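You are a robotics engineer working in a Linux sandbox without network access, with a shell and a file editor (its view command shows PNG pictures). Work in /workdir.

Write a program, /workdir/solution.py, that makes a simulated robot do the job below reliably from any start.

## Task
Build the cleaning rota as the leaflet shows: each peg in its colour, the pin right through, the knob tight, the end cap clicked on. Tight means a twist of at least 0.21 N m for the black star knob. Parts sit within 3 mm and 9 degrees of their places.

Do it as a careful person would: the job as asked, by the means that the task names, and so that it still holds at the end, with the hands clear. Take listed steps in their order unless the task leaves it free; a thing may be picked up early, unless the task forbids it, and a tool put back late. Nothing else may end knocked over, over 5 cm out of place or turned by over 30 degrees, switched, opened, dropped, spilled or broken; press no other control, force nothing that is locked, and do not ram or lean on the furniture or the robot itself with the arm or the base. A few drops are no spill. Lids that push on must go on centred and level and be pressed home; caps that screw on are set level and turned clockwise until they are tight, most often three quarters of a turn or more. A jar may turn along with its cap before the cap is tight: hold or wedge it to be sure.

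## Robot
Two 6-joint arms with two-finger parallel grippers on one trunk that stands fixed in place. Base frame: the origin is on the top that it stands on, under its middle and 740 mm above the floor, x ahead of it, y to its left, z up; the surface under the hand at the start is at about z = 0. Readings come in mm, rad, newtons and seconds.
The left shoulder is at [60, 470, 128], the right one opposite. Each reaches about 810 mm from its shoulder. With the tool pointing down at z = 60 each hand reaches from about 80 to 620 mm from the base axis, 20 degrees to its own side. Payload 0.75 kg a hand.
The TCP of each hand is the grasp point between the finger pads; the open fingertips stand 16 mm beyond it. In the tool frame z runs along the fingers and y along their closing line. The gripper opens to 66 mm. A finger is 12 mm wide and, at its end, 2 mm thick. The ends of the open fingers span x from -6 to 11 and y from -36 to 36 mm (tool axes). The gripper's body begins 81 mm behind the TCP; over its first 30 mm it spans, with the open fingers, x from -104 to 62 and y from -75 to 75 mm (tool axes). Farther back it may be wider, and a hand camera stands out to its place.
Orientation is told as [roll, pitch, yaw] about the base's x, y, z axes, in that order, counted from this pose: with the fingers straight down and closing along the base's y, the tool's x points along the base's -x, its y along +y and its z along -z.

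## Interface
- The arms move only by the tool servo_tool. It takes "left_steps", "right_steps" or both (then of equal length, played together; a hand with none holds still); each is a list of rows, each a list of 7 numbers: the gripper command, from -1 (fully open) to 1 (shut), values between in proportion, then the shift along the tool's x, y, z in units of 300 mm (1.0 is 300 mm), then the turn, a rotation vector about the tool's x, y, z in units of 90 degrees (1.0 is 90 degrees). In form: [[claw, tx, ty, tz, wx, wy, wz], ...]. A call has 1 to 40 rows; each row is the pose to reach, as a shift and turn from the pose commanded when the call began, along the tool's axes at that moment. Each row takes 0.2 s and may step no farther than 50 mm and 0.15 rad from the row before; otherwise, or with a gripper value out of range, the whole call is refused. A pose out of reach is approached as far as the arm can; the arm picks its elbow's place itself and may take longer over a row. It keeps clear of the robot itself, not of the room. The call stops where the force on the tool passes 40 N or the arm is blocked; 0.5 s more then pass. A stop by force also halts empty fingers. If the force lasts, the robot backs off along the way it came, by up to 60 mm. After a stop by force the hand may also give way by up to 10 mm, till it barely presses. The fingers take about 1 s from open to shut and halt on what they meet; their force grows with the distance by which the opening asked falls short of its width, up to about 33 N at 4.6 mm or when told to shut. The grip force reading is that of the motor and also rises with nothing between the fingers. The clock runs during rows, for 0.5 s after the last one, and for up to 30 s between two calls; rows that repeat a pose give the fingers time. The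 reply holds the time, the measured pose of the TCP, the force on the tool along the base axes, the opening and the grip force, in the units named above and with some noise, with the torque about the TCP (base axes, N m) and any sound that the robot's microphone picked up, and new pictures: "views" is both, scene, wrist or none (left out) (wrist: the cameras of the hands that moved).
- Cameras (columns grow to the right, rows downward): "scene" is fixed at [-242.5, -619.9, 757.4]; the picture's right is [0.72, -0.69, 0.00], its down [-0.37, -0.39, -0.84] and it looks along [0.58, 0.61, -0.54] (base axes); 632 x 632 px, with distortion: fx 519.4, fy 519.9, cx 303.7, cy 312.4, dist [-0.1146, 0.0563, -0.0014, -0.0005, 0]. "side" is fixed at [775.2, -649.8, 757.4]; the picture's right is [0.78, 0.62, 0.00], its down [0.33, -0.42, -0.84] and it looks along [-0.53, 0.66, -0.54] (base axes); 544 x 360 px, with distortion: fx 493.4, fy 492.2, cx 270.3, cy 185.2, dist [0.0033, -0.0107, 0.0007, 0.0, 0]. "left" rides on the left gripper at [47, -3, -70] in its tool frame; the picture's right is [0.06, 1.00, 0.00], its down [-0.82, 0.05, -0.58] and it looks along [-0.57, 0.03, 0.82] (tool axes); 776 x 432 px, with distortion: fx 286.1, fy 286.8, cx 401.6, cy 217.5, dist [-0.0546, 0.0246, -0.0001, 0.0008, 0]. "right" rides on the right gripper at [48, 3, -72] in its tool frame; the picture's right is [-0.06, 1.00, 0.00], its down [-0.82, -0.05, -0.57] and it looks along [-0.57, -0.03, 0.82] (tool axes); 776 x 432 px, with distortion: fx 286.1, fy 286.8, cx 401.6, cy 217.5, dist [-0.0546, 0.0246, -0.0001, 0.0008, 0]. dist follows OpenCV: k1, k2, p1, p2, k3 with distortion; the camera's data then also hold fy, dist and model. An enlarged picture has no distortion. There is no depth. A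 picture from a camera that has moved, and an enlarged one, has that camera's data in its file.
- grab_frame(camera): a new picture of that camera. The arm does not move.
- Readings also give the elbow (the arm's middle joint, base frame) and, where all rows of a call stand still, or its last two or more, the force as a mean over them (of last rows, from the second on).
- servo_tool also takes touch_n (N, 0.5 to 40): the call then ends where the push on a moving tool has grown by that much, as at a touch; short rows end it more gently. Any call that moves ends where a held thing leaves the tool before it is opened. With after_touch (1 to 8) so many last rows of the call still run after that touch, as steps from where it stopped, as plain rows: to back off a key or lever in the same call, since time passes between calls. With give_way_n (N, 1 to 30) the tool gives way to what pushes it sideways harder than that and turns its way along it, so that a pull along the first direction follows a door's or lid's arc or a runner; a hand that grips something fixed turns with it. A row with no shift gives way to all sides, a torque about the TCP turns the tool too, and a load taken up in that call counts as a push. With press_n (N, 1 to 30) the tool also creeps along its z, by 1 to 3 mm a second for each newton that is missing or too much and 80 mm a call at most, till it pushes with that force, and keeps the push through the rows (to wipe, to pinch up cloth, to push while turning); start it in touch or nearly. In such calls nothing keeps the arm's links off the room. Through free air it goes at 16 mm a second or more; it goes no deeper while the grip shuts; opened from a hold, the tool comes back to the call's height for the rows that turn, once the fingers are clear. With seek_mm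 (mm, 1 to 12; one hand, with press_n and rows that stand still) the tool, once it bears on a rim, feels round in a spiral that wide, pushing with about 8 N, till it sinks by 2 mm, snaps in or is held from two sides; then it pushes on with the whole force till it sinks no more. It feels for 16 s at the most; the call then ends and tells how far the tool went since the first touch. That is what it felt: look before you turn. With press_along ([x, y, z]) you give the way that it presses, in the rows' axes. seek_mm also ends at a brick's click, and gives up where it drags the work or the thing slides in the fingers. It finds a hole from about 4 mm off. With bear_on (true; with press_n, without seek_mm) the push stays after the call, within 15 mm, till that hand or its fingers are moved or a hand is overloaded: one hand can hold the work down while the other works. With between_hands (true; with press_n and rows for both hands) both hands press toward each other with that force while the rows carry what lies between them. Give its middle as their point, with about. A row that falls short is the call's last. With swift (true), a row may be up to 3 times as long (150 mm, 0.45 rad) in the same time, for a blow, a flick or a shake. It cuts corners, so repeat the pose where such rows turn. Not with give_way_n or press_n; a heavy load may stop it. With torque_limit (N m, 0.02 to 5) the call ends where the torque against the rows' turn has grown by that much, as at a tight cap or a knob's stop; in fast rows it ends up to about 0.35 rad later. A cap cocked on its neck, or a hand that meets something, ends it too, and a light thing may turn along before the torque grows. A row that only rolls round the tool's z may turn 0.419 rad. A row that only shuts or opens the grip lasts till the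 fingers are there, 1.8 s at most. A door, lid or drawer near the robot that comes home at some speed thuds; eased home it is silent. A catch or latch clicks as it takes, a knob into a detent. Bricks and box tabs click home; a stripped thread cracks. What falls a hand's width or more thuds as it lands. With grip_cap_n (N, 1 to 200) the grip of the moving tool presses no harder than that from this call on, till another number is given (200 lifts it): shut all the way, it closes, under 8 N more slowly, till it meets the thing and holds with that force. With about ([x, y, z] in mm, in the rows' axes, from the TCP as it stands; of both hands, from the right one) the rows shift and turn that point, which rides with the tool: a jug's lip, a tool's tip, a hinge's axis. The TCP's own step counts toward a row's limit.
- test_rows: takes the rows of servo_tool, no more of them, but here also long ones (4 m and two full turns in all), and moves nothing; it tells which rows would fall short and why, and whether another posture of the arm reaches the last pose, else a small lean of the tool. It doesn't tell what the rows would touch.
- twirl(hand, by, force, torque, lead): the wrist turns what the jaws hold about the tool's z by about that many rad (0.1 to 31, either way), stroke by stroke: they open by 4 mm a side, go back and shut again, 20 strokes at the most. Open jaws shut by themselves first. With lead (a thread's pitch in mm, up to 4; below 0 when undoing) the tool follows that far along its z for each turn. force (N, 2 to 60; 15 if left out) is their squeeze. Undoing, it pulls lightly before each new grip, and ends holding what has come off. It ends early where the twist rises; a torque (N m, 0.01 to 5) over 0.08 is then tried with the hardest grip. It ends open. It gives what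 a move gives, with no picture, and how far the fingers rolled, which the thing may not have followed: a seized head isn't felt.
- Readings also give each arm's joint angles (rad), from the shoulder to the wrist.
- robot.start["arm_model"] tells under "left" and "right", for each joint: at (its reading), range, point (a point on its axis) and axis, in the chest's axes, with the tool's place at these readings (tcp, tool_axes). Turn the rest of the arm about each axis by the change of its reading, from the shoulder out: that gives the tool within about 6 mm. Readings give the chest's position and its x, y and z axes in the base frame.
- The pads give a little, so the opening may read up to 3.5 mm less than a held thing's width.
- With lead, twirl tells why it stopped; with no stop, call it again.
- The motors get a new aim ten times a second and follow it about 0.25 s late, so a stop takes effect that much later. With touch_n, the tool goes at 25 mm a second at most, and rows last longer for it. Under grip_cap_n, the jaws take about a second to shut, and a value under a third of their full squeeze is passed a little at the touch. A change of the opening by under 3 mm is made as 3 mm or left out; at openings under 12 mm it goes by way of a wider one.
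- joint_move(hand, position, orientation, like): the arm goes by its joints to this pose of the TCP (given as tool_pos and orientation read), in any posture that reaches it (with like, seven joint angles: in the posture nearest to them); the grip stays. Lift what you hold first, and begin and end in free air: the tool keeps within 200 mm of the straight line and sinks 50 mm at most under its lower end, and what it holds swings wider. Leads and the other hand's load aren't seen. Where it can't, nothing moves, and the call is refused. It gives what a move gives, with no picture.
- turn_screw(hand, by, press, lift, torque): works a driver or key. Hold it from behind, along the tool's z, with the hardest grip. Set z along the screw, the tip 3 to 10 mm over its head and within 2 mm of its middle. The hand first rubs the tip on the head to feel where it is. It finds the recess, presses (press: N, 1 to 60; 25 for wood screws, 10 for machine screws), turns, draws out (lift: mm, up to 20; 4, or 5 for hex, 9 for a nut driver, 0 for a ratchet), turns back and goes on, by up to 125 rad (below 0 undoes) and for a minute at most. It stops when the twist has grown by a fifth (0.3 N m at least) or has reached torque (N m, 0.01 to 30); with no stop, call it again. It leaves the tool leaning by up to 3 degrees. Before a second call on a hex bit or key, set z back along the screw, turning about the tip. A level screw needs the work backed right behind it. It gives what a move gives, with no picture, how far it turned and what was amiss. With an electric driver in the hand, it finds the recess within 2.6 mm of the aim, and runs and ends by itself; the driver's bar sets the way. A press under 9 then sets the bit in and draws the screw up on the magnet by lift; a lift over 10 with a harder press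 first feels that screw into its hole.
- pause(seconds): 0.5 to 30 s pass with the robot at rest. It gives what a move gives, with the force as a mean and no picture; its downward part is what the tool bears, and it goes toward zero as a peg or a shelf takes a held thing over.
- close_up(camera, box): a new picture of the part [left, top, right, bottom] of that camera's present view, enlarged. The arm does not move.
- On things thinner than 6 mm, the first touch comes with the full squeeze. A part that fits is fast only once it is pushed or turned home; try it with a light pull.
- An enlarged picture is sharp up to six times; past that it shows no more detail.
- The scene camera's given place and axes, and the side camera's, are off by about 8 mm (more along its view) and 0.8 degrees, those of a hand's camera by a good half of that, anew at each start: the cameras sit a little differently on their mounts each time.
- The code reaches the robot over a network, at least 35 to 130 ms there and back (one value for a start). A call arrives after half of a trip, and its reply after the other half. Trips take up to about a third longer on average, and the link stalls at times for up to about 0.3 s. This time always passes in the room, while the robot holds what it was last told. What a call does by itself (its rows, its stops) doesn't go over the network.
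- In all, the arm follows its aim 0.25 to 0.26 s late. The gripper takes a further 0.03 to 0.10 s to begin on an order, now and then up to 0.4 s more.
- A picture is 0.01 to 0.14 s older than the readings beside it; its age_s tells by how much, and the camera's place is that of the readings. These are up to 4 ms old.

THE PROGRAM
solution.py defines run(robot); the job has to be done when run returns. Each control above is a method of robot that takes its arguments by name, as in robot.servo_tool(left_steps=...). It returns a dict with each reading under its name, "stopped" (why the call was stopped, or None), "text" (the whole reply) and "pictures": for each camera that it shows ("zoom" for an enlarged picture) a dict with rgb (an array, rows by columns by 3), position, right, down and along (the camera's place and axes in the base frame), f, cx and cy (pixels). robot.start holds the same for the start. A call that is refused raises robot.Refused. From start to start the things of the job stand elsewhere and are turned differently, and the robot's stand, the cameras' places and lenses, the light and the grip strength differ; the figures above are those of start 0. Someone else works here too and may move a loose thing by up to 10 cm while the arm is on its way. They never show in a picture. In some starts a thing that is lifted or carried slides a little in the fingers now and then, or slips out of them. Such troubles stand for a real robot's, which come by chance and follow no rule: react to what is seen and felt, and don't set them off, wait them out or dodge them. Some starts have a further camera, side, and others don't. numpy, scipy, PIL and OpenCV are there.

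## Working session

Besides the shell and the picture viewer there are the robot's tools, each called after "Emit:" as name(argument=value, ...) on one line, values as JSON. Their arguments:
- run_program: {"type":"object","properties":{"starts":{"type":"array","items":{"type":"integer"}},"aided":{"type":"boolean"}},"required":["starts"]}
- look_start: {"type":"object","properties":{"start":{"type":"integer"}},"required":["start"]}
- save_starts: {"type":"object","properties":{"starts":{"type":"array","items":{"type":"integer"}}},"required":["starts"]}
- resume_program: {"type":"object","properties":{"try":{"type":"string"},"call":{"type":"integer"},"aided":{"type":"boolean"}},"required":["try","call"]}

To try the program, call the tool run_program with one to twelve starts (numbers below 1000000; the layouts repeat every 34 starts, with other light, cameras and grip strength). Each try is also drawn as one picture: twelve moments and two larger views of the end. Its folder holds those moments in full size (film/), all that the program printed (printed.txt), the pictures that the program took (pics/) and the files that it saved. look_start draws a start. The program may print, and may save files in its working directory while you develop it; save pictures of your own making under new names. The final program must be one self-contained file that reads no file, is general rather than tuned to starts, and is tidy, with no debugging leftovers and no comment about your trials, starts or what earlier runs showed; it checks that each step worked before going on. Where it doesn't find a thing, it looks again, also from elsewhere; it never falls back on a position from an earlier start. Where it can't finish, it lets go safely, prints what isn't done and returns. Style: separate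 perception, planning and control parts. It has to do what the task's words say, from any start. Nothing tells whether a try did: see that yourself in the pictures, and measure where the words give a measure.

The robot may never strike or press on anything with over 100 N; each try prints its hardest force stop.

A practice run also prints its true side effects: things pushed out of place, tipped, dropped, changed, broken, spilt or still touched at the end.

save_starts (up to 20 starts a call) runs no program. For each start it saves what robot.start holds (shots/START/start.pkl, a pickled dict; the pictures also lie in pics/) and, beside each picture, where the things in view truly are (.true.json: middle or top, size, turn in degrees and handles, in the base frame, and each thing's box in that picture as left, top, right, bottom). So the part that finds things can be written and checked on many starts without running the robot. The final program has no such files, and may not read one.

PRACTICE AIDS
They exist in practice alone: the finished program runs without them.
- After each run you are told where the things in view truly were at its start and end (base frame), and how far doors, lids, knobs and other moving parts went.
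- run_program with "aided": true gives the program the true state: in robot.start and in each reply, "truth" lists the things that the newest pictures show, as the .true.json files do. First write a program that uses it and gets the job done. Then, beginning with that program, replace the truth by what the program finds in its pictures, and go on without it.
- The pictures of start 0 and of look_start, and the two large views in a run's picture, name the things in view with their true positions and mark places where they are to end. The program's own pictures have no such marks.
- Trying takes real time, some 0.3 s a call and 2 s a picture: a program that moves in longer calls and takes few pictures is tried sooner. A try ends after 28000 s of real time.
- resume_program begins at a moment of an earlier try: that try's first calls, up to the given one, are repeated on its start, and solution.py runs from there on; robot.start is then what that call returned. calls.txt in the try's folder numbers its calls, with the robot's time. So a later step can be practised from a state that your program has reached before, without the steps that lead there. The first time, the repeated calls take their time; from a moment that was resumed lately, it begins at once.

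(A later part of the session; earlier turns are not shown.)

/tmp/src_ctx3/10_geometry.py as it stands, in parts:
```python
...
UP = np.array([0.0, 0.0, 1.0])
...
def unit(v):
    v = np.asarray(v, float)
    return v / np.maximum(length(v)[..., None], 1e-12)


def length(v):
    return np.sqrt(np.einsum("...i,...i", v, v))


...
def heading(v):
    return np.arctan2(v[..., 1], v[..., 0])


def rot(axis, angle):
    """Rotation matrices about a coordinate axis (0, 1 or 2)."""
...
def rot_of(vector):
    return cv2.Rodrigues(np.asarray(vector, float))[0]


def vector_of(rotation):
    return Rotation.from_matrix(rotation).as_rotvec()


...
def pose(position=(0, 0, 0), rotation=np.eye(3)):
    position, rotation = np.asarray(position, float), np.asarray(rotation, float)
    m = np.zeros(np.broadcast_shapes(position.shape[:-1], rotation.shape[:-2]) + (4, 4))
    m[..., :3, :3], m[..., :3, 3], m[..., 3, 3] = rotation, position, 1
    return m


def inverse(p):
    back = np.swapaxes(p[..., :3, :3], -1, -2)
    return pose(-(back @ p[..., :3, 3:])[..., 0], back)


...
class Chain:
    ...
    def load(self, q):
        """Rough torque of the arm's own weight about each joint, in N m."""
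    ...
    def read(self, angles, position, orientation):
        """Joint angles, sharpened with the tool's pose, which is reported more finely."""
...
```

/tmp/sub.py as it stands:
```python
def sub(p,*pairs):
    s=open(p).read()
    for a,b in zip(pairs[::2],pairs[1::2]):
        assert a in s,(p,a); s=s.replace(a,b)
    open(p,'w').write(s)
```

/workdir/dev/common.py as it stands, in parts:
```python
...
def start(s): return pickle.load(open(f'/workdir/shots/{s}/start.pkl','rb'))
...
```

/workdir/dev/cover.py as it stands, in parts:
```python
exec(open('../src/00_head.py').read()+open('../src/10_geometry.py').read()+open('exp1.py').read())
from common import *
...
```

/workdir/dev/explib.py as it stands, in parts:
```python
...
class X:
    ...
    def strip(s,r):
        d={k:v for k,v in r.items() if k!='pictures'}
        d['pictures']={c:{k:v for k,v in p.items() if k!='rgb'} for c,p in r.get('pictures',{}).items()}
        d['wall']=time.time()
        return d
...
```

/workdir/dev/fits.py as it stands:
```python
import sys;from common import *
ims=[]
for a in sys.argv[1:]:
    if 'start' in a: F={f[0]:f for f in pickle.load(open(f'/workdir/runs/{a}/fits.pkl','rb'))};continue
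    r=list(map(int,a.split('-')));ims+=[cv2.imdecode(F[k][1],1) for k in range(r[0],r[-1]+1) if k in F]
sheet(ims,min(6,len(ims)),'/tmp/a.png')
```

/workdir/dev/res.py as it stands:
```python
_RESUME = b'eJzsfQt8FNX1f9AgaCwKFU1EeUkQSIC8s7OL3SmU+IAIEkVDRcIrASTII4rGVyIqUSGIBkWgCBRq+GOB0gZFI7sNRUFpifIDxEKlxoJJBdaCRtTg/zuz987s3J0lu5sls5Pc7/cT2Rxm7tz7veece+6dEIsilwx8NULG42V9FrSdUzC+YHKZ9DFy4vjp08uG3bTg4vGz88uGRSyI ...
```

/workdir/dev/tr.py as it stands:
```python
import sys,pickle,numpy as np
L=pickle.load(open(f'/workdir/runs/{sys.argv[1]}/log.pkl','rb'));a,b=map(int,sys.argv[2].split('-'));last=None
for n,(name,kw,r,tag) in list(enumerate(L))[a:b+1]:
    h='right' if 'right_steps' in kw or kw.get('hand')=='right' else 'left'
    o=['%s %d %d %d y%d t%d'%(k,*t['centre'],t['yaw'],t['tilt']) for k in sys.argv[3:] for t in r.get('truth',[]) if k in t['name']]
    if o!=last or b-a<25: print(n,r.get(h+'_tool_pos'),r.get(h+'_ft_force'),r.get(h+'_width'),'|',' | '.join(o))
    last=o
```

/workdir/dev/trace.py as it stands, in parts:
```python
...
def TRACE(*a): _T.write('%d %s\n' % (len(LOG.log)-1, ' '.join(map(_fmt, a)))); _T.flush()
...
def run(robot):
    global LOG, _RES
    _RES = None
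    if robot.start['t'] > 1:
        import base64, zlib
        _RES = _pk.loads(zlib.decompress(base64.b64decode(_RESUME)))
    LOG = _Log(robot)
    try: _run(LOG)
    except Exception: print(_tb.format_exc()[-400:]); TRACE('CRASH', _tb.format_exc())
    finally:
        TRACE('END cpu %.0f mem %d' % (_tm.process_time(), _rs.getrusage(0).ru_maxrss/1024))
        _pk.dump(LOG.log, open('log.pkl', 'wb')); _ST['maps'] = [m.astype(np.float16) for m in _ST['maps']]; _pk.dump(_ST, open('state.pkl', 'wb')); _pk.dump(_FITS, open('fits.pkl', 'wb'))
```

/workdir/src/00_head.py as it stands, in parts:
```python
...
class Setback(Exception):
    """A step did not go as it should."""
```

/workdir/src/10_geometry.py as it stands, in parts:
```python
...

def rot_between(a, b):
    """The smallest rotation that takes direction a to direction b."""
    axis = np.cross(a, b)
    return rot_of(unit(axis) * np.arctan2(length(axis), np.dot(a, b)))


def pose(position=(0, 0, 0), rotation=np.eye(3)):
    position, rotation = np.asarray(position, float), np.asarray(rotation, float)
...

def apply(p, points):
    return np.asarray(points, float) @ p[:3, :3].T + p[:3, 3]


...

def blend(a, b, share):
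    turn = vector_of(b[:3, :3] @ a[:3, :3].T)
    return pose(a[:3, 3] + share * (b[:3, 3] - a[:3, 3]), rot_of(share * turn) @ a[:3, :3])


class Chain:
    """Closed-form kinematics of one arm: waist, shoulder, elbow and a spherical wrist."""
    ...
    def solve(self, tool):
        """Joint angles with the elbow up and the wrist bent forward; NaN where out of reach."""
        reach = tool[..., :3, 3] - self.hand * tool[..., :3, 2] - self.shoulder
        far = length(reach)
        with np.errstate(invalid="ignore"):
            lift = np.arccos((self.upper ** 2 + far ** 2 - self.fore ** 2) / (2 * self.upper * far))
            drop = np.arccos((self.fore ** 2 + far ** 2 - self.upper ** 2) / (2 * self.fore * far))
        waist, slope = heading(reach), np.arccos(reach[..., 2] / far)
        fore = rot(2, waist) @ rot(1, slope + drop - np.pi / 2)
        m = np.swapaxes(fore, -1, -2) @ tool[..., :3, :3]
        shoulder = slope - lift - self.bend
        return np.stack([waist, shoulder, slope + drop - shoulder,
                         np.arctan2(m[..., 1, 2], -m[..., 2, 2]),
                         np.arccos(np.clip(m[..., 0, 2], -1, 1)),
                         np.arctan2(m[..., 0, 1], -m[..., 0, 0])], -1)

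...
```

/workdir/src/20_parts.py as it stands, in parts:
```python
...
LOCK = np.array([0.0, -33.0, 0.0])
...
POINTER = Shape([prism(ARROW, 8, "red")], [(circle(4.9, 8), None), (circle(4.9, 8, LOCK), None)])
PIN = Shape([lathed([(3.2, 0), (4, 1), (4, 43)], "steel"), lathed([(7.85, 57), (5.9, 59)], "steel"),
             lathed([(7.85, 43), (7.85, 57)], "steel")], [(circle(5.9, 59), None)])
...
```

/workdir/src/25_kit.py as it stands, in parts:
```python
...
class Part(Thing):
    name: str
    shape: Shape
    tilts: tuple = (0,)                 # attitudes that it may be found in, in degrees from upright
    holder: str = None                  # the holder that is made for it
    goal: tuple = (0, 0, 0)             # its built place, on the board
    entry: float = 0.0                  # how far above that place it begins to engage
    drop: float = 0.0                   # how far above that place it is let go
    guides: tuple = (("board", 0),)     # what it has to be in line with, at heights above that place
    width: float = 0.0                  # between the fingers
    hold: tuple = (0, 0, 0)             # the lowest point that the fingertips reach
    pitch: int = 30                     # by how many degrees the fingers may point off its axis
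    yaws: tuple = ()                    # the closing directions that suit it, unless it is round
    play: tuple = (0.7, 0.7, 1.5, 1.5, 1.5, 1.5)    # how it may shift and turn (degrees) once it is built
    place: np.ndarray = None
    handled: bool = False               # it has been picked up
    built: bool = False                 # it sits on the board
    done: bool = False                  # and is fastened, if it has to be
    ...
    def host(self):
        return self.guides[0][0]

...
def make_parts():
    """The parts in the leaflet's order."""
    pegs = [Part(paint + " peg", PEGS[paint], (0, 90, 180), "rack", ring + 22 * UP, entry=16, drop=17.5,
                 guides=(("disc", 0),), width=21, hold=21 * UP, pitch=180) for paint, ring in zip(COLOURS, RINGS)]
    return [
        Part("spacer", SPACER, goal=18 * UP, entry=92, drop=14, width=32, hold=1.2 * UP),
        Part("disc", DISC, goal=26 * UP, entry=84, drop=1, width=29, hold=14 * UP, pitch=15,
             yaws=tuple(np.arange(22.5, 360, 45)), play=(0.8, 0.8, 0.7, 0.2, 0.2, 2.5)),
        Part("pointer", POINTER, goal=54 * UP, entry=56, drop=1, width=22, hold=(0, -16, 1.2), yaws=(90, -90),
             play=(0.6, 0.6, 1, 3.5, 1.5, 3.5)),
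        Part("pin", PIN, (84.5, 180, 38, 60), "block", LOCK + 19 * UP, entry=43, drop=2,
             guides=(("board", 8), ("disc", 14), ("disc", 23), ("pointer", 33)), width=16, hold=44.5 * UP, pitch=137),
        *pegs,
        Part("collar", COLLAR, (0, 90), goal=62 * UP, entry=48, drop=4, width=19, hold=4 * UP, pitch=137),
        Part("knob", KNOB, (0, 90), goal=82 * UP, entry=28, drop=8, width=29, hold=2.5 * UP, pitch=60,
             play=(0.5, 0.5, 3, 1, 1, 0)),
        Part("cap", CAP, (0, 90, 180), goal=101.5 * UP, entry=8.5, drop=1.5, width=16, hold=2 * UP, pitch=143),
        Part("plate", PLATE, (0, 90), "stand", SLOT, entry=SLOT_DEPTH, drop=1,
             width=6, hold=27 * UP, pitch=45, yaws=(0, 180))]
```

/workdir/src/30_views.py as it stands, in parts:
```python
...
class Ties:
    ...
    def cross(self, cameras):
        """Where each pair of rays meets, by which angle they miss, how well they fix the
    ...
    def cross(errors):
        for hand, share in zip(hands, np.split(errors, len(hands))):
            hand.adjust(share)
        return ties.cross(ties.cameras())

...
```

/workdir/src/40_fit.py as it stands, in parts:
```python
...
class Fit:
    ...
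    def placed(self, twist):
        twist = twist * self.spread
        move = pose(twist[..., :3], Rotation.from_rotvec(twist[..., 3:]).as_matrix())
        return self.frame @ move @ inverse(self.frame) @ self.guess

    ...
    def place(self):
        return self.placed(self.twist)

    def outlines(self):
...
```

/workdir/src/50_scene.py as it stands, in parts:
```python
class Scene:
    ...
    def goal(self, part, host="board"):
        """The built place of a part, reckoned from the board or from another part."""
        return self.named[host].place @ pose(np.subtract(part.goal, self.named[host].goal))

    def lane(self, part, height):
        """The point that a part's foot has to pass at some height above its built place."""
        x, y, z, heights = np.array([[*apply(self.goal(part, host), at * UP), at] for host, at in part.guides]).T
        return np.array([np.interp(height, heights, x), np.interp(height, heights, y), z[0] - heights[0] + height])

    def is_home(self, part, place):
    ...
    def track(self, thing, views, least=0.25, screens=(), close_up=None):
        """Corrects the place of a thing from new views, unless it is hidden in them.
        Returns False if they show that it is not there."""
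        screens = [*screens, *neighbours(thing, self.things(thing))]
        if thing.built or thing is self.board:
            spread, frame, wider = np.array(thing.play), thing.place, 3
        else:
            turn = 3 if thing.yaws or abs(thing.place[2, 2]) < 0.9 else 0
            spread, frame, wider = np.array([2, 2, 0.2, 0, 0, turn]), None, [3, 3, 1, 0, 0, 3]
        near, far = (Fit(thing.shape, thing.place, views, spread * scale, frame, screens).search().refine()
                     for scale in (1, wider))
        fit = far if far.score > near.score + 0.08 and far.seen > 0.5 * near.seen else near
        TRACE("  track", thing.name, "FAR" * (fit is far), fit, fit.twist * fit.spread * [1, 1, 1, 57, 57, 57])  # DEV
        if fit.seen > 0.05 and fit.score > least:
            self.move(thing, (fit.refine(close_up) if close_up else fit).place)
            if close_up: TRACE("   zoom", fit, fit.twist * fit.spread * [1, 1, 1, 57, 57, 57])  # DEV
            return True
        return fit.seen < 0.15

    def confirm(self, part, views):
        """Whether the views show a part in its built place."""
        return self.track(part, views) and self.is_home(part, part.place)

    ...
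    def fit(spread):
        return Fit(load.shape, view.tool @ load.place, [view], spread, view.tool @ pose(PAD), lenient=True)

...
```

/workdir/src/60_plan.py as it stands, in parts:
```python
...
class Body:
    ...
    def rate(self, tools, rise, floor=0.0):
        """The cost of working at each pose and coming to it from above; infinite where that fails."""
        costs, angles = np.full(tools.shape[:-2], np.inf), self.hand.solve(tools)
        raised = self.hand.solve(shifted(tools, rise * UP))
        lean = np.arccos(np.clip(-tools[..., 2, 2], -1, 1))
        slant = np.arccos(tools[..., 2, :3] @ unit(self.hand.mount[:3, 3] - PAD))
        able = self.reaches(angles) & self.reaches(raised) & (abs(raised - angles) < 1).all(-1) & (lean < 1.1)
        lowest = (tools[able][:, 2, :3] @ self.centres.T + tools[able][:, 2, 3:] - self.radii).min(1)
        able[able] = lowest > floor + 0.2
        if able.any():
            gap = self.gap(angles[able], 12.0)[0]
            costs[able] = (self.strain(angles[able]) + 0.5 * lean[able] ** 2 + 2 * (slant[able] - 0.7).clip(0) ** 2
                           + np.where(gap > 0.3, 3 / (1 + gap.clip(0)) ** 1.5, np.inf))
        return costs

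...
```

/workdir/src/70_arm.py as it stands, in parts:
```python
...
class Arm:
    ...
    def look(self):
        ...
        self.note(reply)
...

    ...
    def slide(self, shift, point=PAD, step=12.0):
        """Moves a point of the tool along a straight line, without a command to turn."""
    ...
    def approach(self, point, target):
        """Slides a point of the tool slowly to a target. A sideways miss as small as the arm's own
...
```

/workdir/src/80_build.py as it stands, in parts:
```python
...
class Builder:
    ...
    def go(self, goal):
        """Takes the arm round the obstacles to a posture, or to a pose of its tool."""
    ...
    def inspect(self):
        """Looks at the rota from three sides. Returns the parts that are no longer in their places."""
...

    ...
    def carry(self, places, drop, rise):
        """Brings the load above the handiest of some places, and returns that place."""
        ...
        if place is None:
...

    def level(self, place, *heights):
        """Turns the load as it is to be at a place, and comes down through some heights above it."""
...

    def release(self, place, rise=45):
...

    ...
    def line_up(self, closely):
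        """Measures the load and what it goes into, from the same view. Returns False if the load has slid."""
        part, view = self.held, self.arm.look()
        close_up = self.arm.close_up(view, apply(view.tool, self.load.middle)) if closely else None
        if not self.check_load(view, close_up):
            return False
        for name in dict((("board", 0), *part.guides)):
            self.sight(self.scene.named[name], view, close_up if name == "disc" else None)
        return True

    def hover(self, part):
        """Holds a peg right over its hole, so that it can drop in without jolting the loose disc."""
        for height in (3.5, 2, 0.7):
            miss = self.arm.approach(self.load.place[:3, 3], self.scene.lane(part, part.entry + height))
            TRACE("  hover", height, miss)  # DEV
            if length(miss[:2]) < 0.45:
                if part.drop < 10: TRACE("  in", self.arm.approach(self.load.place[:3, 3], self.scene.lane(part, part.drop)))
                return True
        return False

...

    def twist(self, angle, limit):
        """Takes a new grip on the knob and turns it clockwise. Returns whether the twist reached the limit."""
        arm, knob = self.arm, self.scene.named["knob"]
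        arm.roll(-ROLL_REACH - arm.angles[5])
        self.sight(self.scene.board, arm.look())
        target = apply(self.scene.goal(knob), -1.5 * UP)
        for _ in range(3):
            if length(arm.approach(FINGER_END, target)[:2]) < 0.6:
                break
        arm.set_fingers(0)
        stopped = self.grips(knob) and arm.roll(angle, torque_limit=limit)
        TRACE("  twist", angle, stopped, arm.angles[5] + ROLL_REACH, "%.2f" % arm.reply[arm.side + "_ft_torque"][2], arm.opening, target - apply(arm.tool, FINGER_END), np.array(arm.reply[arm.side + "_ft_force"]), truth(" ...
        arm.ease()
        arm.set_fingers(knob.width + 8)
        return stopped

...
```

```bash
cd /workdir/dev; for s in 7 12; do python3 ev.py 020_start$s | cut -c1-200 | head -19; done; grep -B4 -m1 "disc is not" ../runs/020_start7/trace.txt | cut -c1-140;  grep -B4 -m1 "disc is not" ../runs/020_start5/trace.txt | cut -c1-140
```

```text
== 020_start7
0 variant L0 | 50 spacer L0 | 107 disc L0 | 140 pointer L15 | 172 pin R-87> | 193 pin L53 | 223 white R87> | 240 white R53 | 260 green R0> | 280 green L0 | 302 red R-15
   314 [r z64 w19] disc(1) 0 0 0 2 0
332 blue L45 | 354 black L-15 | 374 yellow L0 | 395 orange L-15 | 416 purple L-15
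427 SETBACK purple peg the disc is not where it was
   428 [l z156 w20] purple(1) 0 1 63 0 0
   429 [l z49 w20] purple(1) -164 -281 -108 -24 1
496 purple L-15
507 SETBACK purple peg the disc is not where it was
   508 [l z157 w20] purple(1) 0 -1 67 0 1
   509 [l z53 w20] purple(1) -167 -281 -106 -24 0
   511 [l z46 w20] purple(1) 1 -2 -6 0 -1
   512 [l z41 w20] purple(1) 0 2 -6 0 1
576 black L0
588 SETBACK black peg the disc is not where it was
   589 [l z157 w20] black(1) 1 -1 66 0 2
   590 [l z55 w20] black(1) -36 -182 -103 -31 -2
   592 [l z47 w20] black(1) 1 3 -7 1 -1
656 blue L15
== 020_start12
0 variant L0 | 51 spacer R0> | 71 spacer L0
112 SETBACK spacer it is not in its place
164 disc L0 | 195 pointer L15 | 223 pin R53
   283 [r z94 w15] disc(1) 1 1 0 -2 0
   317 [r z115 w15] disc(1) 0 0 0 -2 0
319 SETBACK pin it does not go in
   320 [r z155 w15] pin(1) -1 -1 8 0 0
   321 [r z56 w15] pin(1) -283 -6 -74 -59 84
   322 [r z33 w15] pin(1) 1 1 -23 0 0
   324 [r z20 w15] pin(1) 0 1 -12 0 1
388 pin L53
   421 [l z127 w15] pointer(1) 0 3 17 -6 -4
   422 [l z149 w15] pointer(1) 0 -1 -16 3 3
439 white R87> | 459 white L53
489 SETBACK white peg it is not in its place
548 white L105> | 568 white L53
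580 SETBACK white peg the disc is not where it was
   581 [l z151 w20] white(1) 1 -2 70 0 2
425   held #196 s0.87 v0.51 [-0.1 0.2 0.1 0.2 0 -0.1] or #197 s0.87 v0.51 [-0.1 0.2 0.1 0.2 0 -0.1]
427   held #198 s0.86 v0.51 [0 0 0 0 -0.2 0] or #199 s0.86 v0.51 [0 0 0 0 -0.2 0]
427   track board  #200 s0.79 v0.13 [-0.2 0.6 0.3 0 0.1 -0.1]
427   track disc  #201 s0.23 v0.29 [0.2 -0.3 0.2 0.1 0.4 0]
427 SETBACK purple peg the disc is not where it was
630   held #249 s0.76 v0.41 [0.3 -0.1 0.3 0.1 0.6 0] or #250 s0.76 v0.41 [0.2 -0.1 0.3 0 0.7 0]
632   held #251 s0.68 v0.40 [-0.1 -0.1 0 0.1 -0.3 0] or #252 s0.68 v0.42 [0 -0.1 0 0.2 -0.3 0]
632   track board  #253 s0.71 v0.09 [0 0.1 0.5 0 0 0]
632   track disc  #254 s0.09 v0.24 [-0.5 1.1 0 0 0 -2.0]
632 SETBACK red peg the disc is not where it was
```

```bash
cd /workdir/dev; grep "track disc" ../runs/020_start7/trace.txt | awk '$1<600{printf "%s %s %s %s | ", $1,$4,$5,$6}'; echo; grep -B3 -m1 "spacer it is not in" ../runs/020_start12/trace.txt ../runs/020_start4/trace.txt -h | cut -c1-100; grep -B3 -m1 "pointer it is not" ../runs/020_start2/trace.txt | cut -c1-100;  grep -B12 -m1 "white peg it is not in" ../runs/020_start12/trace.txt | cut -c1-100; grep -B1 -m1 "disc is not" ../runs/020_start12/trace.txt | cut -c1-100
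```

```text
110 #33 s0.89 v0.68 | 140 #42 s0.85 v0.76 | 206 #65 s0.75 v0.08 | 209 #71 s0.73 v0.07 | 252 #87 s0.82 v0.50 | 255 #92 s0.81 v0.49 | 292 #107 s0.80 v0.47 | 295 #112 s0.80 v0.44 | 313 #121 s0.73 v0.40 | 316 #126 s0.58 v0.28 | 322 #131 s0.71 v0.39 | 325 #136 s0.66 v0.33 | 345 #145 s0.83 v0.43 | 348 #150 s0.83 v0.41 | 365 #159 s0.79 v0.37 | 368 #164 s0.78 v0.32 | 385 #173 s0.76 v0.34 | 388 #178 s0.82 v0.31 | 406 #187 s0.79 v0.37 | 409 FAR #192 s0.72 | 427 #201 s0.23 v0.29 | 496 #207 s0.44 v1.86 | 507 #223 s0.11 v0.35 | 576 #229 s0.21 v1.87 | 588 #244 s0.17 v0.30 | 
103   track spacer  #17 s0.23 v0.65 [0.1 -0.1 0.1 0.1 -0.1 -0.1]
112   track board  #18 s0.78 v2.00 [0.2 0.5 0 0 0 0]
112   track spacer  #19 s0.24 v2.12 [-0.3 -0.5 -0.5 0.4 -0.6 0]
112 SETBACK spacer it is not in its place
--
135   track spacer  #12 s0.22 v0.67 [0.8 0.5 0.8 -0.4 0.2 0.1]
143   track board  #13 s0.78 v1.95 [1.4 1.1 -0.3 0.1 -0.1 0]
143   track spacer  #14 s0.24 v2.15 [-0.4 0.3 -1.1 -0.2 -0.5 -0.1]
143 SETBACK spacer it is not in its place
144   track disc  #35 s0.75 v0.75 [-0.1 0.7 0.1 0.1 0 -0.2]
144 POINTER left 0.0 0.4  t294 cpu34
146   track pointer  #36 s0.13 v1.00 [4.4 4.9 0 0 0 -3.7]
146 SETBACK pointer it is not where it was
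476   track board  #202 s0.78 v0.19 [0.1 0.2 -0.2 0 0 0]
476   track disc  #203 s0.10 v0.15 [0.5 -0.3 0.1 0 0 1.5]
476   lined [1.8 1.7 -5.9] [0.2 -0.1 0.1]
477   hover 3.5 [0 0 -0.6]
478   in [-1.2 1.9 -10.7]
481   track white peg FAR #204 s0.34 v0.38 [5.2 0.7 1.6 6.4 0.2 -0.3]
489   track board  #205 s0.75 v1.19 [-0.2 -0.1 -0.1 0.1 -0.1 0]
489   track spacer  #206 s0.00 v0.00 [0.0 0 0 0 0 0]
489   track disc  #207 s0.11 v0.75 [0.5 -0.8 -1.1 -0.2 -0.2 -9.3]
489   track pointer FAR #208 s0.40 v0.96 [-0.1 0.7 0.7 15.0 4.2 1.6]
489   track pin  #209 s0.66 v1.79 [-0.5 0.1 -0.8 -0.7 -4.8 -0.3]
489   track white peg  #210 s0.25 v0.98 [0.6 -0.7 -0.6 1.7 1.8 1.9]
489 SETBACK white peg it is not in its place
580   track disc  #228 s0.07 v0.17 [-0.5 -0.7 -0.6 -0.2 -0.2 5.4]
580 SETBACK white peg the disc is not where it was
```

```bash
cd /workdir/dev; awk '$1>=406 && $1<=416' ../runs/020_start7/trace.txt | cut -c1-100;  python3 tr.py 020_start7 406-427 disc | cut -c1-100; python3 fits.py 020_start7 187 192 201 207 020_start12 17 19 203 207 020_start5 254 020_start2 36; grep "track disc" ../runs/020_start12/trace.txt | awk '$1<480' | cut -c1-80 | sed -n '1,14p'
```

```text
406   held #184 s0.67 v0.52 [0.0 0 0 0 -0.1 0] or #185 s0.67 v0.52 [0.0 0 -0.1 0 -0.2 0]
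406   track board  #186 s0.83 v0.33 [0.3 -0.2 0.1 0 0 0]
406   track disc  #187 s0.79 v0.37 [-0.5 0 -0.6 -0.2 -0.3 0.6]
409   held #188 s0.66 v0.52 [0 0 0 0 0 0] or #189 s0.66 v0.52 [0 0 0 0 0 0]
409    zoom #190 s0.72 v1.08 [0.0 0 0 0 0.1 -0.1]
409   track board  #191 s0.82 v0.29 [-0.2 0 0.2 0 0.1 0]
409   track disc FAR #192 s0.72 v0.36 [-0.2 0 -0.1 -0.1 0 0]
409    zoom #193 s0.67 v0.51 [0.0 0.1 0.1 0 -0.2 -0.1]
409   lined [0.1 -0.3 -7.2] [0.1 -0.4 0]
410   hover 3.5 [-1.4 -0.3 -0.1]
411   hover 2 [1.1 0.5 1.0]
412   hover 0.7 [0.1 -0.2 0.4]
413   in [-0.5 0.3 -0.6]
416   track orange peg  #194 s0.62 v0.56 [-0.7 -1.3 -2.3 -0.9 0 -3.1]
416 PURPLE PEG left -15.0 0.6  t696 cpu59
406 [145.2, 171.4, 92.5] [1.1, -0.8, 4.7] 19.5 | disc 206 180 40 y167 t0
407 [144.7, 168.9, 83.6] [-1.2, -2.2, 5.6] 19.5 | disc 206 180 40 y167 t0
408 [144.7, 169.1, 83.4] [-0.4, -1.1, 4.7] 19.5 | disc 206 180 40 y167 t0
409 None None None | disc 206 180 40 y167 t0
410 [146.1, 168.8, 79.7] [-0.2, -1.0, 4.8] 19.5 | disc 206 180 40 y167 t0
411 [143.5, 168.0, 77.2] [-0.4, -0.8, 4.5] 19.5 | disc 206 180 40 y167 t0
412 [144.4, 168.6, 76.4] [0.2, -3.1, 2.9] 19.5 | disc 206 180 40 y167 t0
413 [145.1, 168.3, 62.2] [-0.6, -1.7, 4.6] 19.5 | disc 206 180 40 y166 t0
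414 [144.8, 169.1, 61.2] [0.9, -3.9, 3.6] 30.4 | disc 206 180 40 y166 t0
415 [143.9, 168.6, 107.0] [0.3, -1.5, -7.2] 30.4 | disc 206 180 40 y166 t0
416 [143.9, 168.4, 107.3] [-0.5, -0.9, -7.0] 30.4 | disc 206 180 40 y166 t0
417 [318.4, -83.0, 80.8] [-9.9, 20.6, -3.5] 30.4 | disc 206 180 40 y166 t0
418 [318.5, -83.0, 80.8] [-9.2, 19.3, -2.9] 30.4 | disc 206 180 40 y166 t0
419 [316.0, -82.2, 64.2] [3.0, -6.8, 3.4] 30.4 | disc 206 180 40 y166 t0
420 [317.2, -82.4, 60.1] [-1.5, 2.6, 2.8] 30.4 | disc 206 180 40 y166 t0
421 [318.4, -82.9, 52.7] [0.6, -3.0, 4.7] 30.4 | disc 206 180 40 y166 t0
422 [317.8, -82.0, 45.8] [1.5, -3.1, 3.4] 30.4 | disc 206 180 40 y166 t0
423 [317.4, -81.9, 43.0] [6.6, -13.1, 7.4] 19.5 | disc 206 180 40 y166 t0
424 [315.6, -82.4, 80.1] [-3.4, 8.2, -4.7] 19.5 | disc 206 180 40 y166 t0
425 [315.7, -82.5, 80.4] [-3.9, 6.9, -4.5] 19.5 | disc 206 180 40 y166 t0
426 [263.1, 186.5, 93.7] [-0.3, -1.2, 5.2] 19.5 | disc 206 180 40 y166 t0
427 [263.0, 186.6, 93.5] [1.1, -0.6, 4.3] 19.5 | disc 206 180 40 y166 t0
166   track disc  #20 s0.86 v0.62 [0.2 0.2 0 0 0 0.1]
195   track disc  #29 s0.77 v0.72 [0.6 0.4 0.2 0.1 -0.1 0.3]
236   track disc  #46 s0.80 v0.47 [-0.5 0 -0.6 0.1 -0.1 -0.3]
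239   track disc  #52 s0.79 v0.48 [0.2 0 0.1 0 0.1 0.1]
243   track disc  #58 s0.81 v0.39 [0.1 0 -0.2 0 0 0]
246   track disc  #64 s0.80 v0.46 [0.0 0 0.1 0 0 0]
255   track disc  #70 s0.79 v0.36 [0.1 0.2 -0.1 0.1 0.1 -0.7]
258   track disc  #76 s0.79 v0.48 [0 0.1 0 0 0 0]
265   track disc  #82 s0.79 v0.42 [0.1 0.1 -0.1 0.1 0 -0.1]
268   track disc  #88 s0.79 v0.47 [0 0 0 0 0 0]
273   track disc  #94 s0.80 v0.39 [0.1 0.1 -0.2 0.1 0.1 0]
276   track disc  #100 s0.79 v0.46 [0 0 0 0 0 0]
286   track disc  #106 s0.79 v0.39 [0.0 0.1 -0.3 0.1 0 -0.4]
289   track disc  #112 s0.79 v0.46 [0 0 0 0 0 0]
```

View /tmp/a.png

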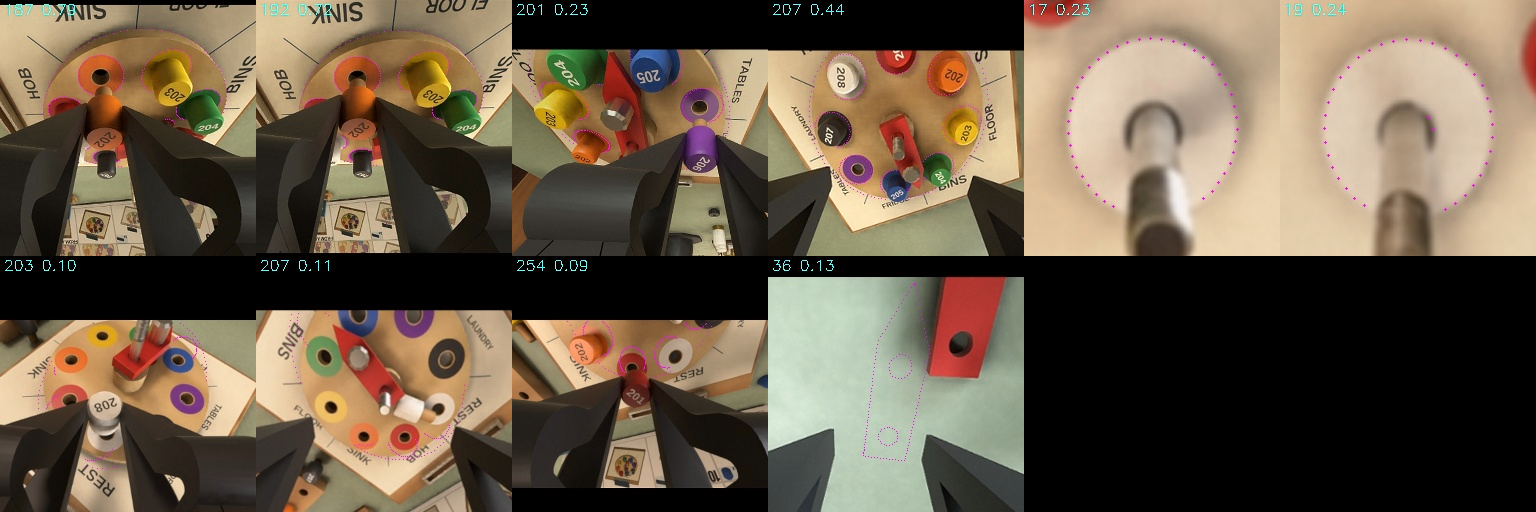

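```bash
cd /workdir/dev; python3 -c "
import pickle,numpy as np
S=pickle.load(open('../runs/020_start7/state.pkl','rb'))
print([(c,'%.1e'%abs(np.linalg.det(S[c]['parts']['disc']['place'])-1)) for c in (200,300,350,390,410,430)])"; awk '$1>=223 && $1<=263' ../runs/020_start12/trace.txt | grep -v "zoom\|board" | sed 's/ or .*//' | cut -c1-100;  python3 tr.py 020_start12 236-262 pin pointer disc | cut -c1-150 | sed -n '1,16p'
```

```text
[(200, '1.4e-12'), (300, '1.2e-08'), (350, '1.7e-05'), (390, '1.9e-03'), (410, '1.9e-02'), (430, '2.0e-02')]
223 PIN right 53.0 1.3  t289 cpu54
226   track pin  #40 s0.51 v0.89 [-0.6 0.6 0 0 0 0.3]
231   shut 14.6 [0.9 1.7 0] [-0.3 -1.0 -0.2]
233   held #41 s0.58 v0.55 [-0.4 -0.1 -0.4 0.1 0 0.1]
236   held #43 s0.58 v0.55 [0 0 0.1 0.2 0 0.3]
236   track disc  #46 s0.80 v0.47 [-0.5 0 -0.6 0.1 -0.1 -0.3]
236   track pointer  #47 s0.83 v0.25 [-0.4 -0.4 0.5 0 -0.9 -0.2]
239   held #48 s0.58 v0.55 [0.0 0 0 0 0 0.1]
239   track disc  #52 s0.79 v0.48 [0.2 0 0.1 0 0.1 0.1]
239   track pointer  #54 s0.84 v0.28 [0.1 0.4 1.0 1.8 -0.4 0.3]
239   lined [-0.4 0.7 -4.4] [0.2 -0.2 -0.1]
240   down 45 [0.1 -0.4 -2.6] -0.6
243   held #55 s0.58 v0.56 [-0.1 0 0.1 0 -0.2 0.1]
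243   track disc  #58 s0.81 v0.39 [0.1 0 -0.2 0 0 0]
243   track pointer  #59 s0.79 v0.35 [-0.1 -0.1 -0.2 0.6 -0.8 0.3]
246   held #60 s0.58 v0.55 [0.0 0 0 0 0.1 0.1]
246   track disc  #64 s0.80 v0.46 [0.0 0 0.1 0 0 0]
246   track pointer  #66 s0.83 v0.28 [0.3 0.2 -0.3 0.7 -0.2 -0.3]
246   lined [0.8 -0.4 -7.6] [-0.2 0.1 0.2]
247   down 45 [-0.6 -0.3 -0.4] 4.1
248   down 42.5 [0.0 -0.2 0.3] 3.5
249   down 38.5 [0.4 0.1 -0.6] 3.9
250   down 32.4 [1.0 -0.3 0.4] 3.2
251   down 26.3 [0.1 -1.3 -1.3] 5.2
252   down 20.2 [-0.7 -3.6 -6.5] 7.5
255   held #67 s0.55 v0.56 [0 0 0 0 0.4 0.1]
255   track disc  #70 s0.79 v0.36 [0.1 0.2 -0.1 0.1 0.1 -0.7]
255   track pointer  #71 s0.83 v0.45 [0.0 0.1 0 0.7 0.5 5.2]
258   held #72 s0.57 v0.56 [0.0 0 -0.1 0 0 0]
258   track disc  #76 s0.79 v0.48 [0 0.1 0 0 0 0]
258   track pointer  #78 s0.82 v0.34 [0.2 0.3 0 1.4 1.1 -0.4]
258   lined [-0.4 0.2 -4.7] [-0.2 0 0.3]
259   down 45 [-1.0 -0.3 -0.6] -0.2
260   down 42.5 [0.7 0.2 0.6] 2.3
261   down 38.5 [1.2 0.2 0.3] 3.0
262   down 32.4 [1.1 -1.8 -4.6] 4.9
236 [307.9, 149.5, 128.2] [0.1, 2.7, 4.0] 14.6 | pin 319 149 101 y118 t1 | pointer 328 151 56 y-92 t11 | disc 352 149 40 y-89 t0
237 [309.8, 150.8, 125.1] [-1.5, -9.6, 1.5] 14.6 | pin 321 150 97 y118 t0 | pointer 328 151 56 y-92 t11 | disc 352 149 40 y-89 t0
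240 [309.3, 152.3, 125.4] [-3.6, -19.0, -0.6] 14.6 | pin 320 152 98 y118 t1 | pointer 328 151 56 y-92 t11 | disc 352 149 40 y-89 t0
241 [309.7, 151.8, 133.8] [-0.6, -4.2, -5.0] 14.6 | pin 320 151 106 y119 t2 | pointer 328 151 56 y-92 t11 | disc 352 149 40 y-89 t0
242 [309.1, 150.7, 143.2] [4.3, 23.7, -1.9] 14.6 | pin 320 150 116 y118 t0 | pointer 328 151 56 y-92 t11 | disc 352 149 40 y-89 t0
244 [308.6, 151.3, 128.3] [0.0, 2.8, 4.2] 14.6 | pin 320 151 101 y118 t1 | pointer 328 151 56 y-92 t11 | disc 352 149 40 y-89 t0
245 [308.6, 151.2, 128.0] [-0.4, 2.3, 4.3] 14.6 | pin 320 151 100 y118 t1 | pointer 328 151 56 y-92 t11 | disc 352 149 40 y-89 t0
247 [310.0, 151.1, 122.8] [-0.5, 1.7, 4.1] 14.6 | pin 321 150 95 y118 t1 | pointer 328 151 56 y-92 t11 | disc 352 149 40 y-89 t0
248 [309.3, 151.1, 119.6] [0.6, 1.3, 3.5] 14.6 | pin 321 150 92 y118 t1 | pointer 328 151 56 y-92 t11 | disc 352 149 40 y-89 t0
249 [309.0, 151.0, 116.6] [0.8, 2.2, 3.9] 14.6 | pin 320 150 89 y118 t1 | pointer 328 151 56 y-92 t11 | disc 352 149 40 y-89 t0
250 [308.2, 151.4, 109.4] [-0.3, 3.0, 3.2] 14.6 | pin 320 150 82 y118 t1 | pointer 328 151 56 y-92 t11 | disc 352 149 40 y-89 t0
251 [308.1, 151.3, 105.1] [-0.6, 4.5, 5.2] 14.6 | pin 320 150 77 y118 t1 | pointer 328 151 56 y-92 t11 | disc 352 149 40 y-89 t0
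252 [307.5, 152.7, 104.1] [1.3, 11.3, 7.5] 14.6 | pin 319 152 77 y119 t1 | pointer 328 152 56 y-94 t13 | disc 353 150 40 y-90 t0
253 [308.6, 150.0, 125.5] [0.5, 1.8, -7.2] 14.6 | pin 320 149 98 y119 t2 | pointer 328 149 56 y-86 t11 | disc 353 150 40 y-90 t0
254 [309.5, 150.8, 150.2] [1.1, 10.4, -3.8] 14.6 | pin 321 151 123 y118 t1 | pointer 328 149 56 y-86 t11 | disc 353 150 40 y-90 t0
256 [310.3, 147.8, 125.5] [-0.6, 2.5, 3.9] 14.6 | pin 322 147 98 y118 t1 | pointer 328 149 56 y-86 t11 | disc 353 150 40 y-90 t0
```

```bash
cd /workdir/dev; cat > t53.py <<'E'
import pickle,sys
for run in sys.argv[1:]:
    L=pickle.load(open(f'/workdir/runs/{run}/log.pkl','rb'));o=[];last=None;t0=None;pin=None
    for n,(_,_,r,_) in enumerate(L):
        T={t['name'].split()[-1]:t for t in r.get('truth',[])}
        p=T.get('pointer')
        if p and 'board' in T and 't' in r and 54<p['centre'][2]<60 and abs(p['centre'][0]-T['board']['centre'][0])+abs(p['centre'][1]-T['board']['centre'][1])<55:
            t0=t0 or r['t']
            if p['tilt']!=last and r['t']-t0<250: o.append('%.0fs:%d'%(r['t']-t0,p['tilt']))
            last=p['tilt']
    print(run,*o[:16])
E
python3 t53.py 009_start0 009_start4 019_start{0,1,2,3} 020_start{0,2,5,7,12}; for s in 0 2 5 7; do echo $s; awk '/ PIN /{f=1} /PEG/{f=0} f' ../runs/020_start$s/trace.txt | grep down | head -24 | awk '{gsub(/\]/,"",$6); printf "%s:%s ", $3,$6}'; echo; done
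```

```text
009_start0 0s:1 2s:10 68s:12 69s:11 70s:10 121s:8 125s:9 226s:6 227s:9
009_start4 0s:11
019_start0 0s:1 2s:5 73s:11 76s:6 77s:5 82s:7 110s:8 159s:11
019_start1 0s:11 40s:14 41s:11 49s:15 51s:11 58s:15 60s:11 68s:14 69s:11 77s:14 78s:11
019_start2 0s:0 1s:9 45s:11 48s:12 49s:11 58s:12 59s:13 61s:11 80s:6 83s:7 84s:6 85s:8 120s:10 130s:11 131s:10 134s:11
019_start3 0s:1 1s:11 68s:13 69s:12 71s:11 74s:10 75s:11 76s:10
020_start0 0s:11 72s:12 73s:11 74s:15 75s:11 84s:12 86s:11 90s:8 91s:7 93s:11 142s:10 192s:11
020_start2 0s:11 45s:12 47s:11 48s:10 49s:8 51s:10 68s:11 71s:12 72s:11 80s:12 82s:11 84s:13 85s:11 102s:12 103s:11 116s:9
020_start5 0s:1 1s:11 84s:7 86s:8
020_start7 0s:11 79s:12 83s:11 244s:10
020_start12 0s:11 49s:13 50s:11 60s:13 61s:11 81s:10 84s:9 95s:11 98s:12 99s:11 112s:13 113s:11 122s:12 123s:14 125s:10
0
45:0.2 42.5:-0.3 38.5:-1.0 32.4:0 26.3:-1.6 20.2:-5.3 45:-0.6 42.5:-0.2 38.5:-0.8 32.4:1.0 26.3:0.5 20.2:-0.9 14.2:0.3 8.1:-0.3 2.0:0.1 
2
45:0 42.5:1.9 38.5:-3.3 45:-0.4 42.5:-0.2 38.5:-0.7 32.4:-0.2 26.3:-1.6 20.2:-0.5 14.2:-3.0 45:1.4 42.5:-2.8 45:-0.4 42.5:0 38.5:-0.3 32.4:-1.3 26.3:-1.8 20.2:-7.4 45:-0.9 42.5:-0.8 38.5:0.1 32.4:-1.7 26.3:-1.7 20.2:-6.8 
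5
45:-0.4 42.5:0.7 38.5:0 32.4:-0.1 26.3:0 20.2:0.1 14.2:0.3 8.1:0.1 2.0:-0.1 
7
45:-0.1 42.5:1.1 38.5:-0.8 32.4:-0.6 26.3:-1.8 20.2:0.9 14.2:0.1 8.1:0.7 2.0:-0.6 
```

```bash
cd /workdir/dev; grep -n "guides" ../src/*.py | cut -c1-140; python3 - <<'E'
from sub import sub
sub('../src/10_geometry.py','''def apply(p, points):''','''def trued(p):
    """The pose without the rounding errors that pile up in products."""
    return pose(p[:3, 3], rot_of(vector_of(p[:3, :3])))


def apply(p, points):''',
'''def rot_between(a, b):
    """The smallest rotation that takes direction a to direction b."""
    axis = np.cross(a, b)
    return rot_of(unit(axis) * np.arctan2(length(axis), np.dot(a, b)))


''','''def angle_of(cosine):
    return np.arccos(np.clip(cosine, -1, 1))


''',
'''def blend(a, b, share):
    turn = vector_of(b[:3, :3] @ a[:3, :3].T)
    return pose(a[:3, 3] + share * (b[:3, 3] - a[:3, 3]), rot_of(share * turn) @ a[:3, :3])


''','',
'np.arccos(np.clip(m[..., 0, 2], -1, 1))','angle_of(m[..., 0, 2])')
sub('../src/40_fit.py','''        return self.placed(self.twist)
''','''        return trued(self.placed(self.twist))
''')
sub('../src/60_plan.py','np.arccos(np.clip(-tools[..., 2, 2], -1, 1))','angle_of(-tools[..., 2, 2])','np.arccos(','angle_of(')
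sub('../src/25_kit.py',
'''    guides: tuple = (("board", 0),)     # what it has to be in line with, at heights above that place
''','''    guides: tuple = ("board",)          # what takes it, and what else it passes through
''','return self.guides[0][0]','return self.guides[0]',
'entry=16, drop=17.5,','entry=16, drop=1.5,','guides=(("disc", 0),)','guides=("disc",)',
'guides=(("board", 8), ("disc", 14), ("disc", 23), ("pointer", 33))','guides=("board", "disc", "pointer")',
'entry=56, drop=1,','entry=56, drop=0.3,','entry=43, drop=2,','entry=43, drop=6,')
sub('../src/50_scene.py',
'''        """The point that a part's foot has to pass at some height above its built place."""
        x, y, z, heights = np.array([[*apply(self.goal(part, host), at * UP), at] for host, at in part.guides]).T
        return np.array([np.interp(height, heights, x), np.interp(height, heights, y), z[0] - heights[0] + height])
''','''        """The pose that a part has to have at some height above its built place."""
        if part.shape is PIN:
            return self.pin_lane(part, height)
        # A pointer that is let go snug against the post does not droop.
        snug = 1.4 * unit(LOCK) * (part.shape is POINTER and height < 3)
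        return self.goal(part, part.host) @ pose(height * UP + snug)

    def pin_lane(self, pin, height):
        """The pin leans with a drooping pointer, which would otherwise clamp it, and on its way
        down it draws the holes of the pointer, the disc and the socket into line."""
        socket, disc, pointer = (inverse(self.board.place) @ self.named[name].place @ pose(LOCK + 4 * UP)
                                 for name in pin.guides)
        bearing = np.interp(height, [8, 14, 23, 30], [heading(hole[:3, 3]) for hole in (socket, disc, disc, pointer)])
        lean, z = np.clip(pointer[2, 1] - 0.12, 0, LEAN[0]), pin.goal[2] + height
        radius = length(pointer[:2, 3]) + lean * (z - pointer[2, 3])
        return self.board.place @ pose(rot(2, bearing) @ [radius, 0, z], rot(0, lean))
''',
'''        return fit.seen < 0.15
''','''        return fit.seen < 0.1
''',
'self.track(part, views) and','self.track(part, views, 0.15 if part.captive else 0.25) and')
open('../src/50_scene.py','a').write('\nLEAN = [0.045]  # DEV\n')
sub('../src/80_build.py',
'''for name in dict((("board", 0), *part.guides)):''','''for name in dict.fromkeys(("board", *part.guides)):''')
s=open('../src/80_build.py').read()
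a=s.index('    def hover(');b=s.index('    def twist(')
s=s[:a]+'''    def steer(self, height, aside=0.0):
        """Slides the load's foot to its lane at some height. Returns what is left to go."""
        miss = self.arm.approach(self.load.place[:3, 3], self.scene.lane(self.held, height)[:3, 3] + aside)
        TRACE("  down", height, miss, self.arm.push)  # DEV
        return miss

    def load_height(self):
        """How far the load is above its built place."""
        return (self.arm.tool @ self.load.place - self.scene.goal(self.held, self.held.host))[2, 3]

    def ease_in(self, peg):
        """Lets a peg down only from right over its hole, since a jolt of the loose disc throws pegs out."""
        centred = any(length(self.steer(peg.entry + height)[:2]) < 0.45 for height in (3.5, 2.2, 1))
        return centred and self.steer(peg.drop)[2] > -5

    def lower(self, part, aside):
        """Lowers the load along its lane, entering a little aside of it. Returns False if it is held up."""
        heights = np.linspace(part.entry - 4.5, part.drop, int((part.entry - part.drop) / 8) + 2)
        for height in (part.entry + 2, part.entry - 0.5, *heights):
            if self.steer(height, aside)[2] < -2:
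                self.arm.slide(-3 * UP)
                TRACE("  more", self.load_height(), self.arm.push)  # DEV
                if self.load_height() > height + 2:
                    return self.load_height() < part.drop + (9 if part.shape is PIN else 3)
        return True

    def insert(self, part):
        arm, scene = self.arm, self.scene
        spin = inverse(scene.goal(part)) @ self.carry(scene.goal(part), part.drop, part.entry + 15)
        for attempt in range(8):
            if self.line_up(closely=False):
                self.level(scene.lane(part, part.entry) @ spin, 13, 6.5)
                if self.line_up(closely=part.shape.radius < 35) and (
                        self.ease_in(part) if part.is_peg else self.lower(part, rot(2, 2.4 * attempt)[0] * (attempt > 2))):
                    break
                arm.slide((part.entry + 15 - self.load_height()) * UP)
            self.level(scene.lane(part, part.entry) @ spin, 24, 17)
        else:
            raise Setback("it does not go in")
        self.release(scene.goal(part, part.host), max(45, part.entry - part.drop + 15))
        part.built = True
        if not scene.confirm(part, [arm.look()]) and self.inspect():
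            raise Setback("it is not in its place")

'''+s[b:]
open('../src/80_build.py','w').write(s)
sub('trace.py','base64.b64decode(_RESUME)','base64.b64decode(_RESUME[min(_RESUME, key=lambda k: length(np.subtract(k, [*robot.start["left_tool_pos"], *robot.start["right_tool_pos"], robot.start["t"]])))])')
E
cat > resume.py <<'E'
import sys,pickle,zlib,base64
R={}
for a in sys.argv[1:]:
    run,call,*s=a.split(':');call=int(call)
    S=pickle.load(open(f'/workdir/runs/{run}/state.pkl','rb'));maps=S.pop('maps');L=pickle.load(open(f'/workdir/runs/{run}/log.pkl','rb'));r=L[call][2]
    R[(*r['left_tool_pos'],*r['right_tool_pos'],r['t'])]=base64.b64encode(zlib.compress(pickle.dumps(dict(state=S[call],maps=maps,start=L[0][2],survey=bool(s)))))
    print(a,[l.strip() for l in open(f'/workdir/runs/{run}/calls.txt') if l[0].isdigit() and abs(float(l.split()[1])-r['t'])<.06])
open('/workdir/dev/res.py','w').write('_RESUME = %r\n'%R)
E
grep -A3 -m1 " PIN " ../runs/020_start2/trace.txt | cut -c1-80;  grep -A3 " PIN left" ../runs/020_start0/trace.txt | cut -c1-80
```

```text
../src/25_kit.py:16:    guides: tuple = (("board", 0),)     # what it has to be in line with, at heights above that place
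../src/25_kit.py:39:        return self.guides[0][0]
../src/25_kit.py:53:                 guides=(("disc", 0),), width=21, hold=21 * UP, pitch=180) for paint, ring in zip(COLOURS, RINGS)]
../src/25_kit.py:61:             guides=(("board", 8), ("disc", 14), ("disc", 23), ("pointer", 33)), width=16, hold=44.5 * UP, pitch=137),
../src/50_scene.py:35:        x, y, z, heights = np.array([[*apply(self.goal(part, host), at * UP), at] for host, at in part.guides]).T
../src/80_build.py:178:        for name in dict((("board", 0), *part.guides)):
234 PIN right 53.0 1.4  t346 cpu56
236   track pin  #50 s0.53 v0.89 [1.0 1.2 0 0 0 0.6]
241   shut 14.4 [0.1 -0.2 -0.5] [-0.1 -0.1 0.1]
243   held #51 s0.69 v0.53 [-0.3 -0.1 0.5 0.5 0.3 0.7] or #52 s0.70 v0.54 [-0.7 
224 PIN left 53.0 1.2  t415 cpu57
227   track pin  #45 s0.58 v0.88 [-0.3 0.7 0 0 0 0.2]
232   shut 14.4 [-0.7 -0.7 0.3] [0.2 -0.2 0.2]
234   held #46 s0.61 v0.52 [0.2 -0.3 0 -0.1 0.2 -0.1] or #47 s0.61 v0.52 [0.3 -0
```

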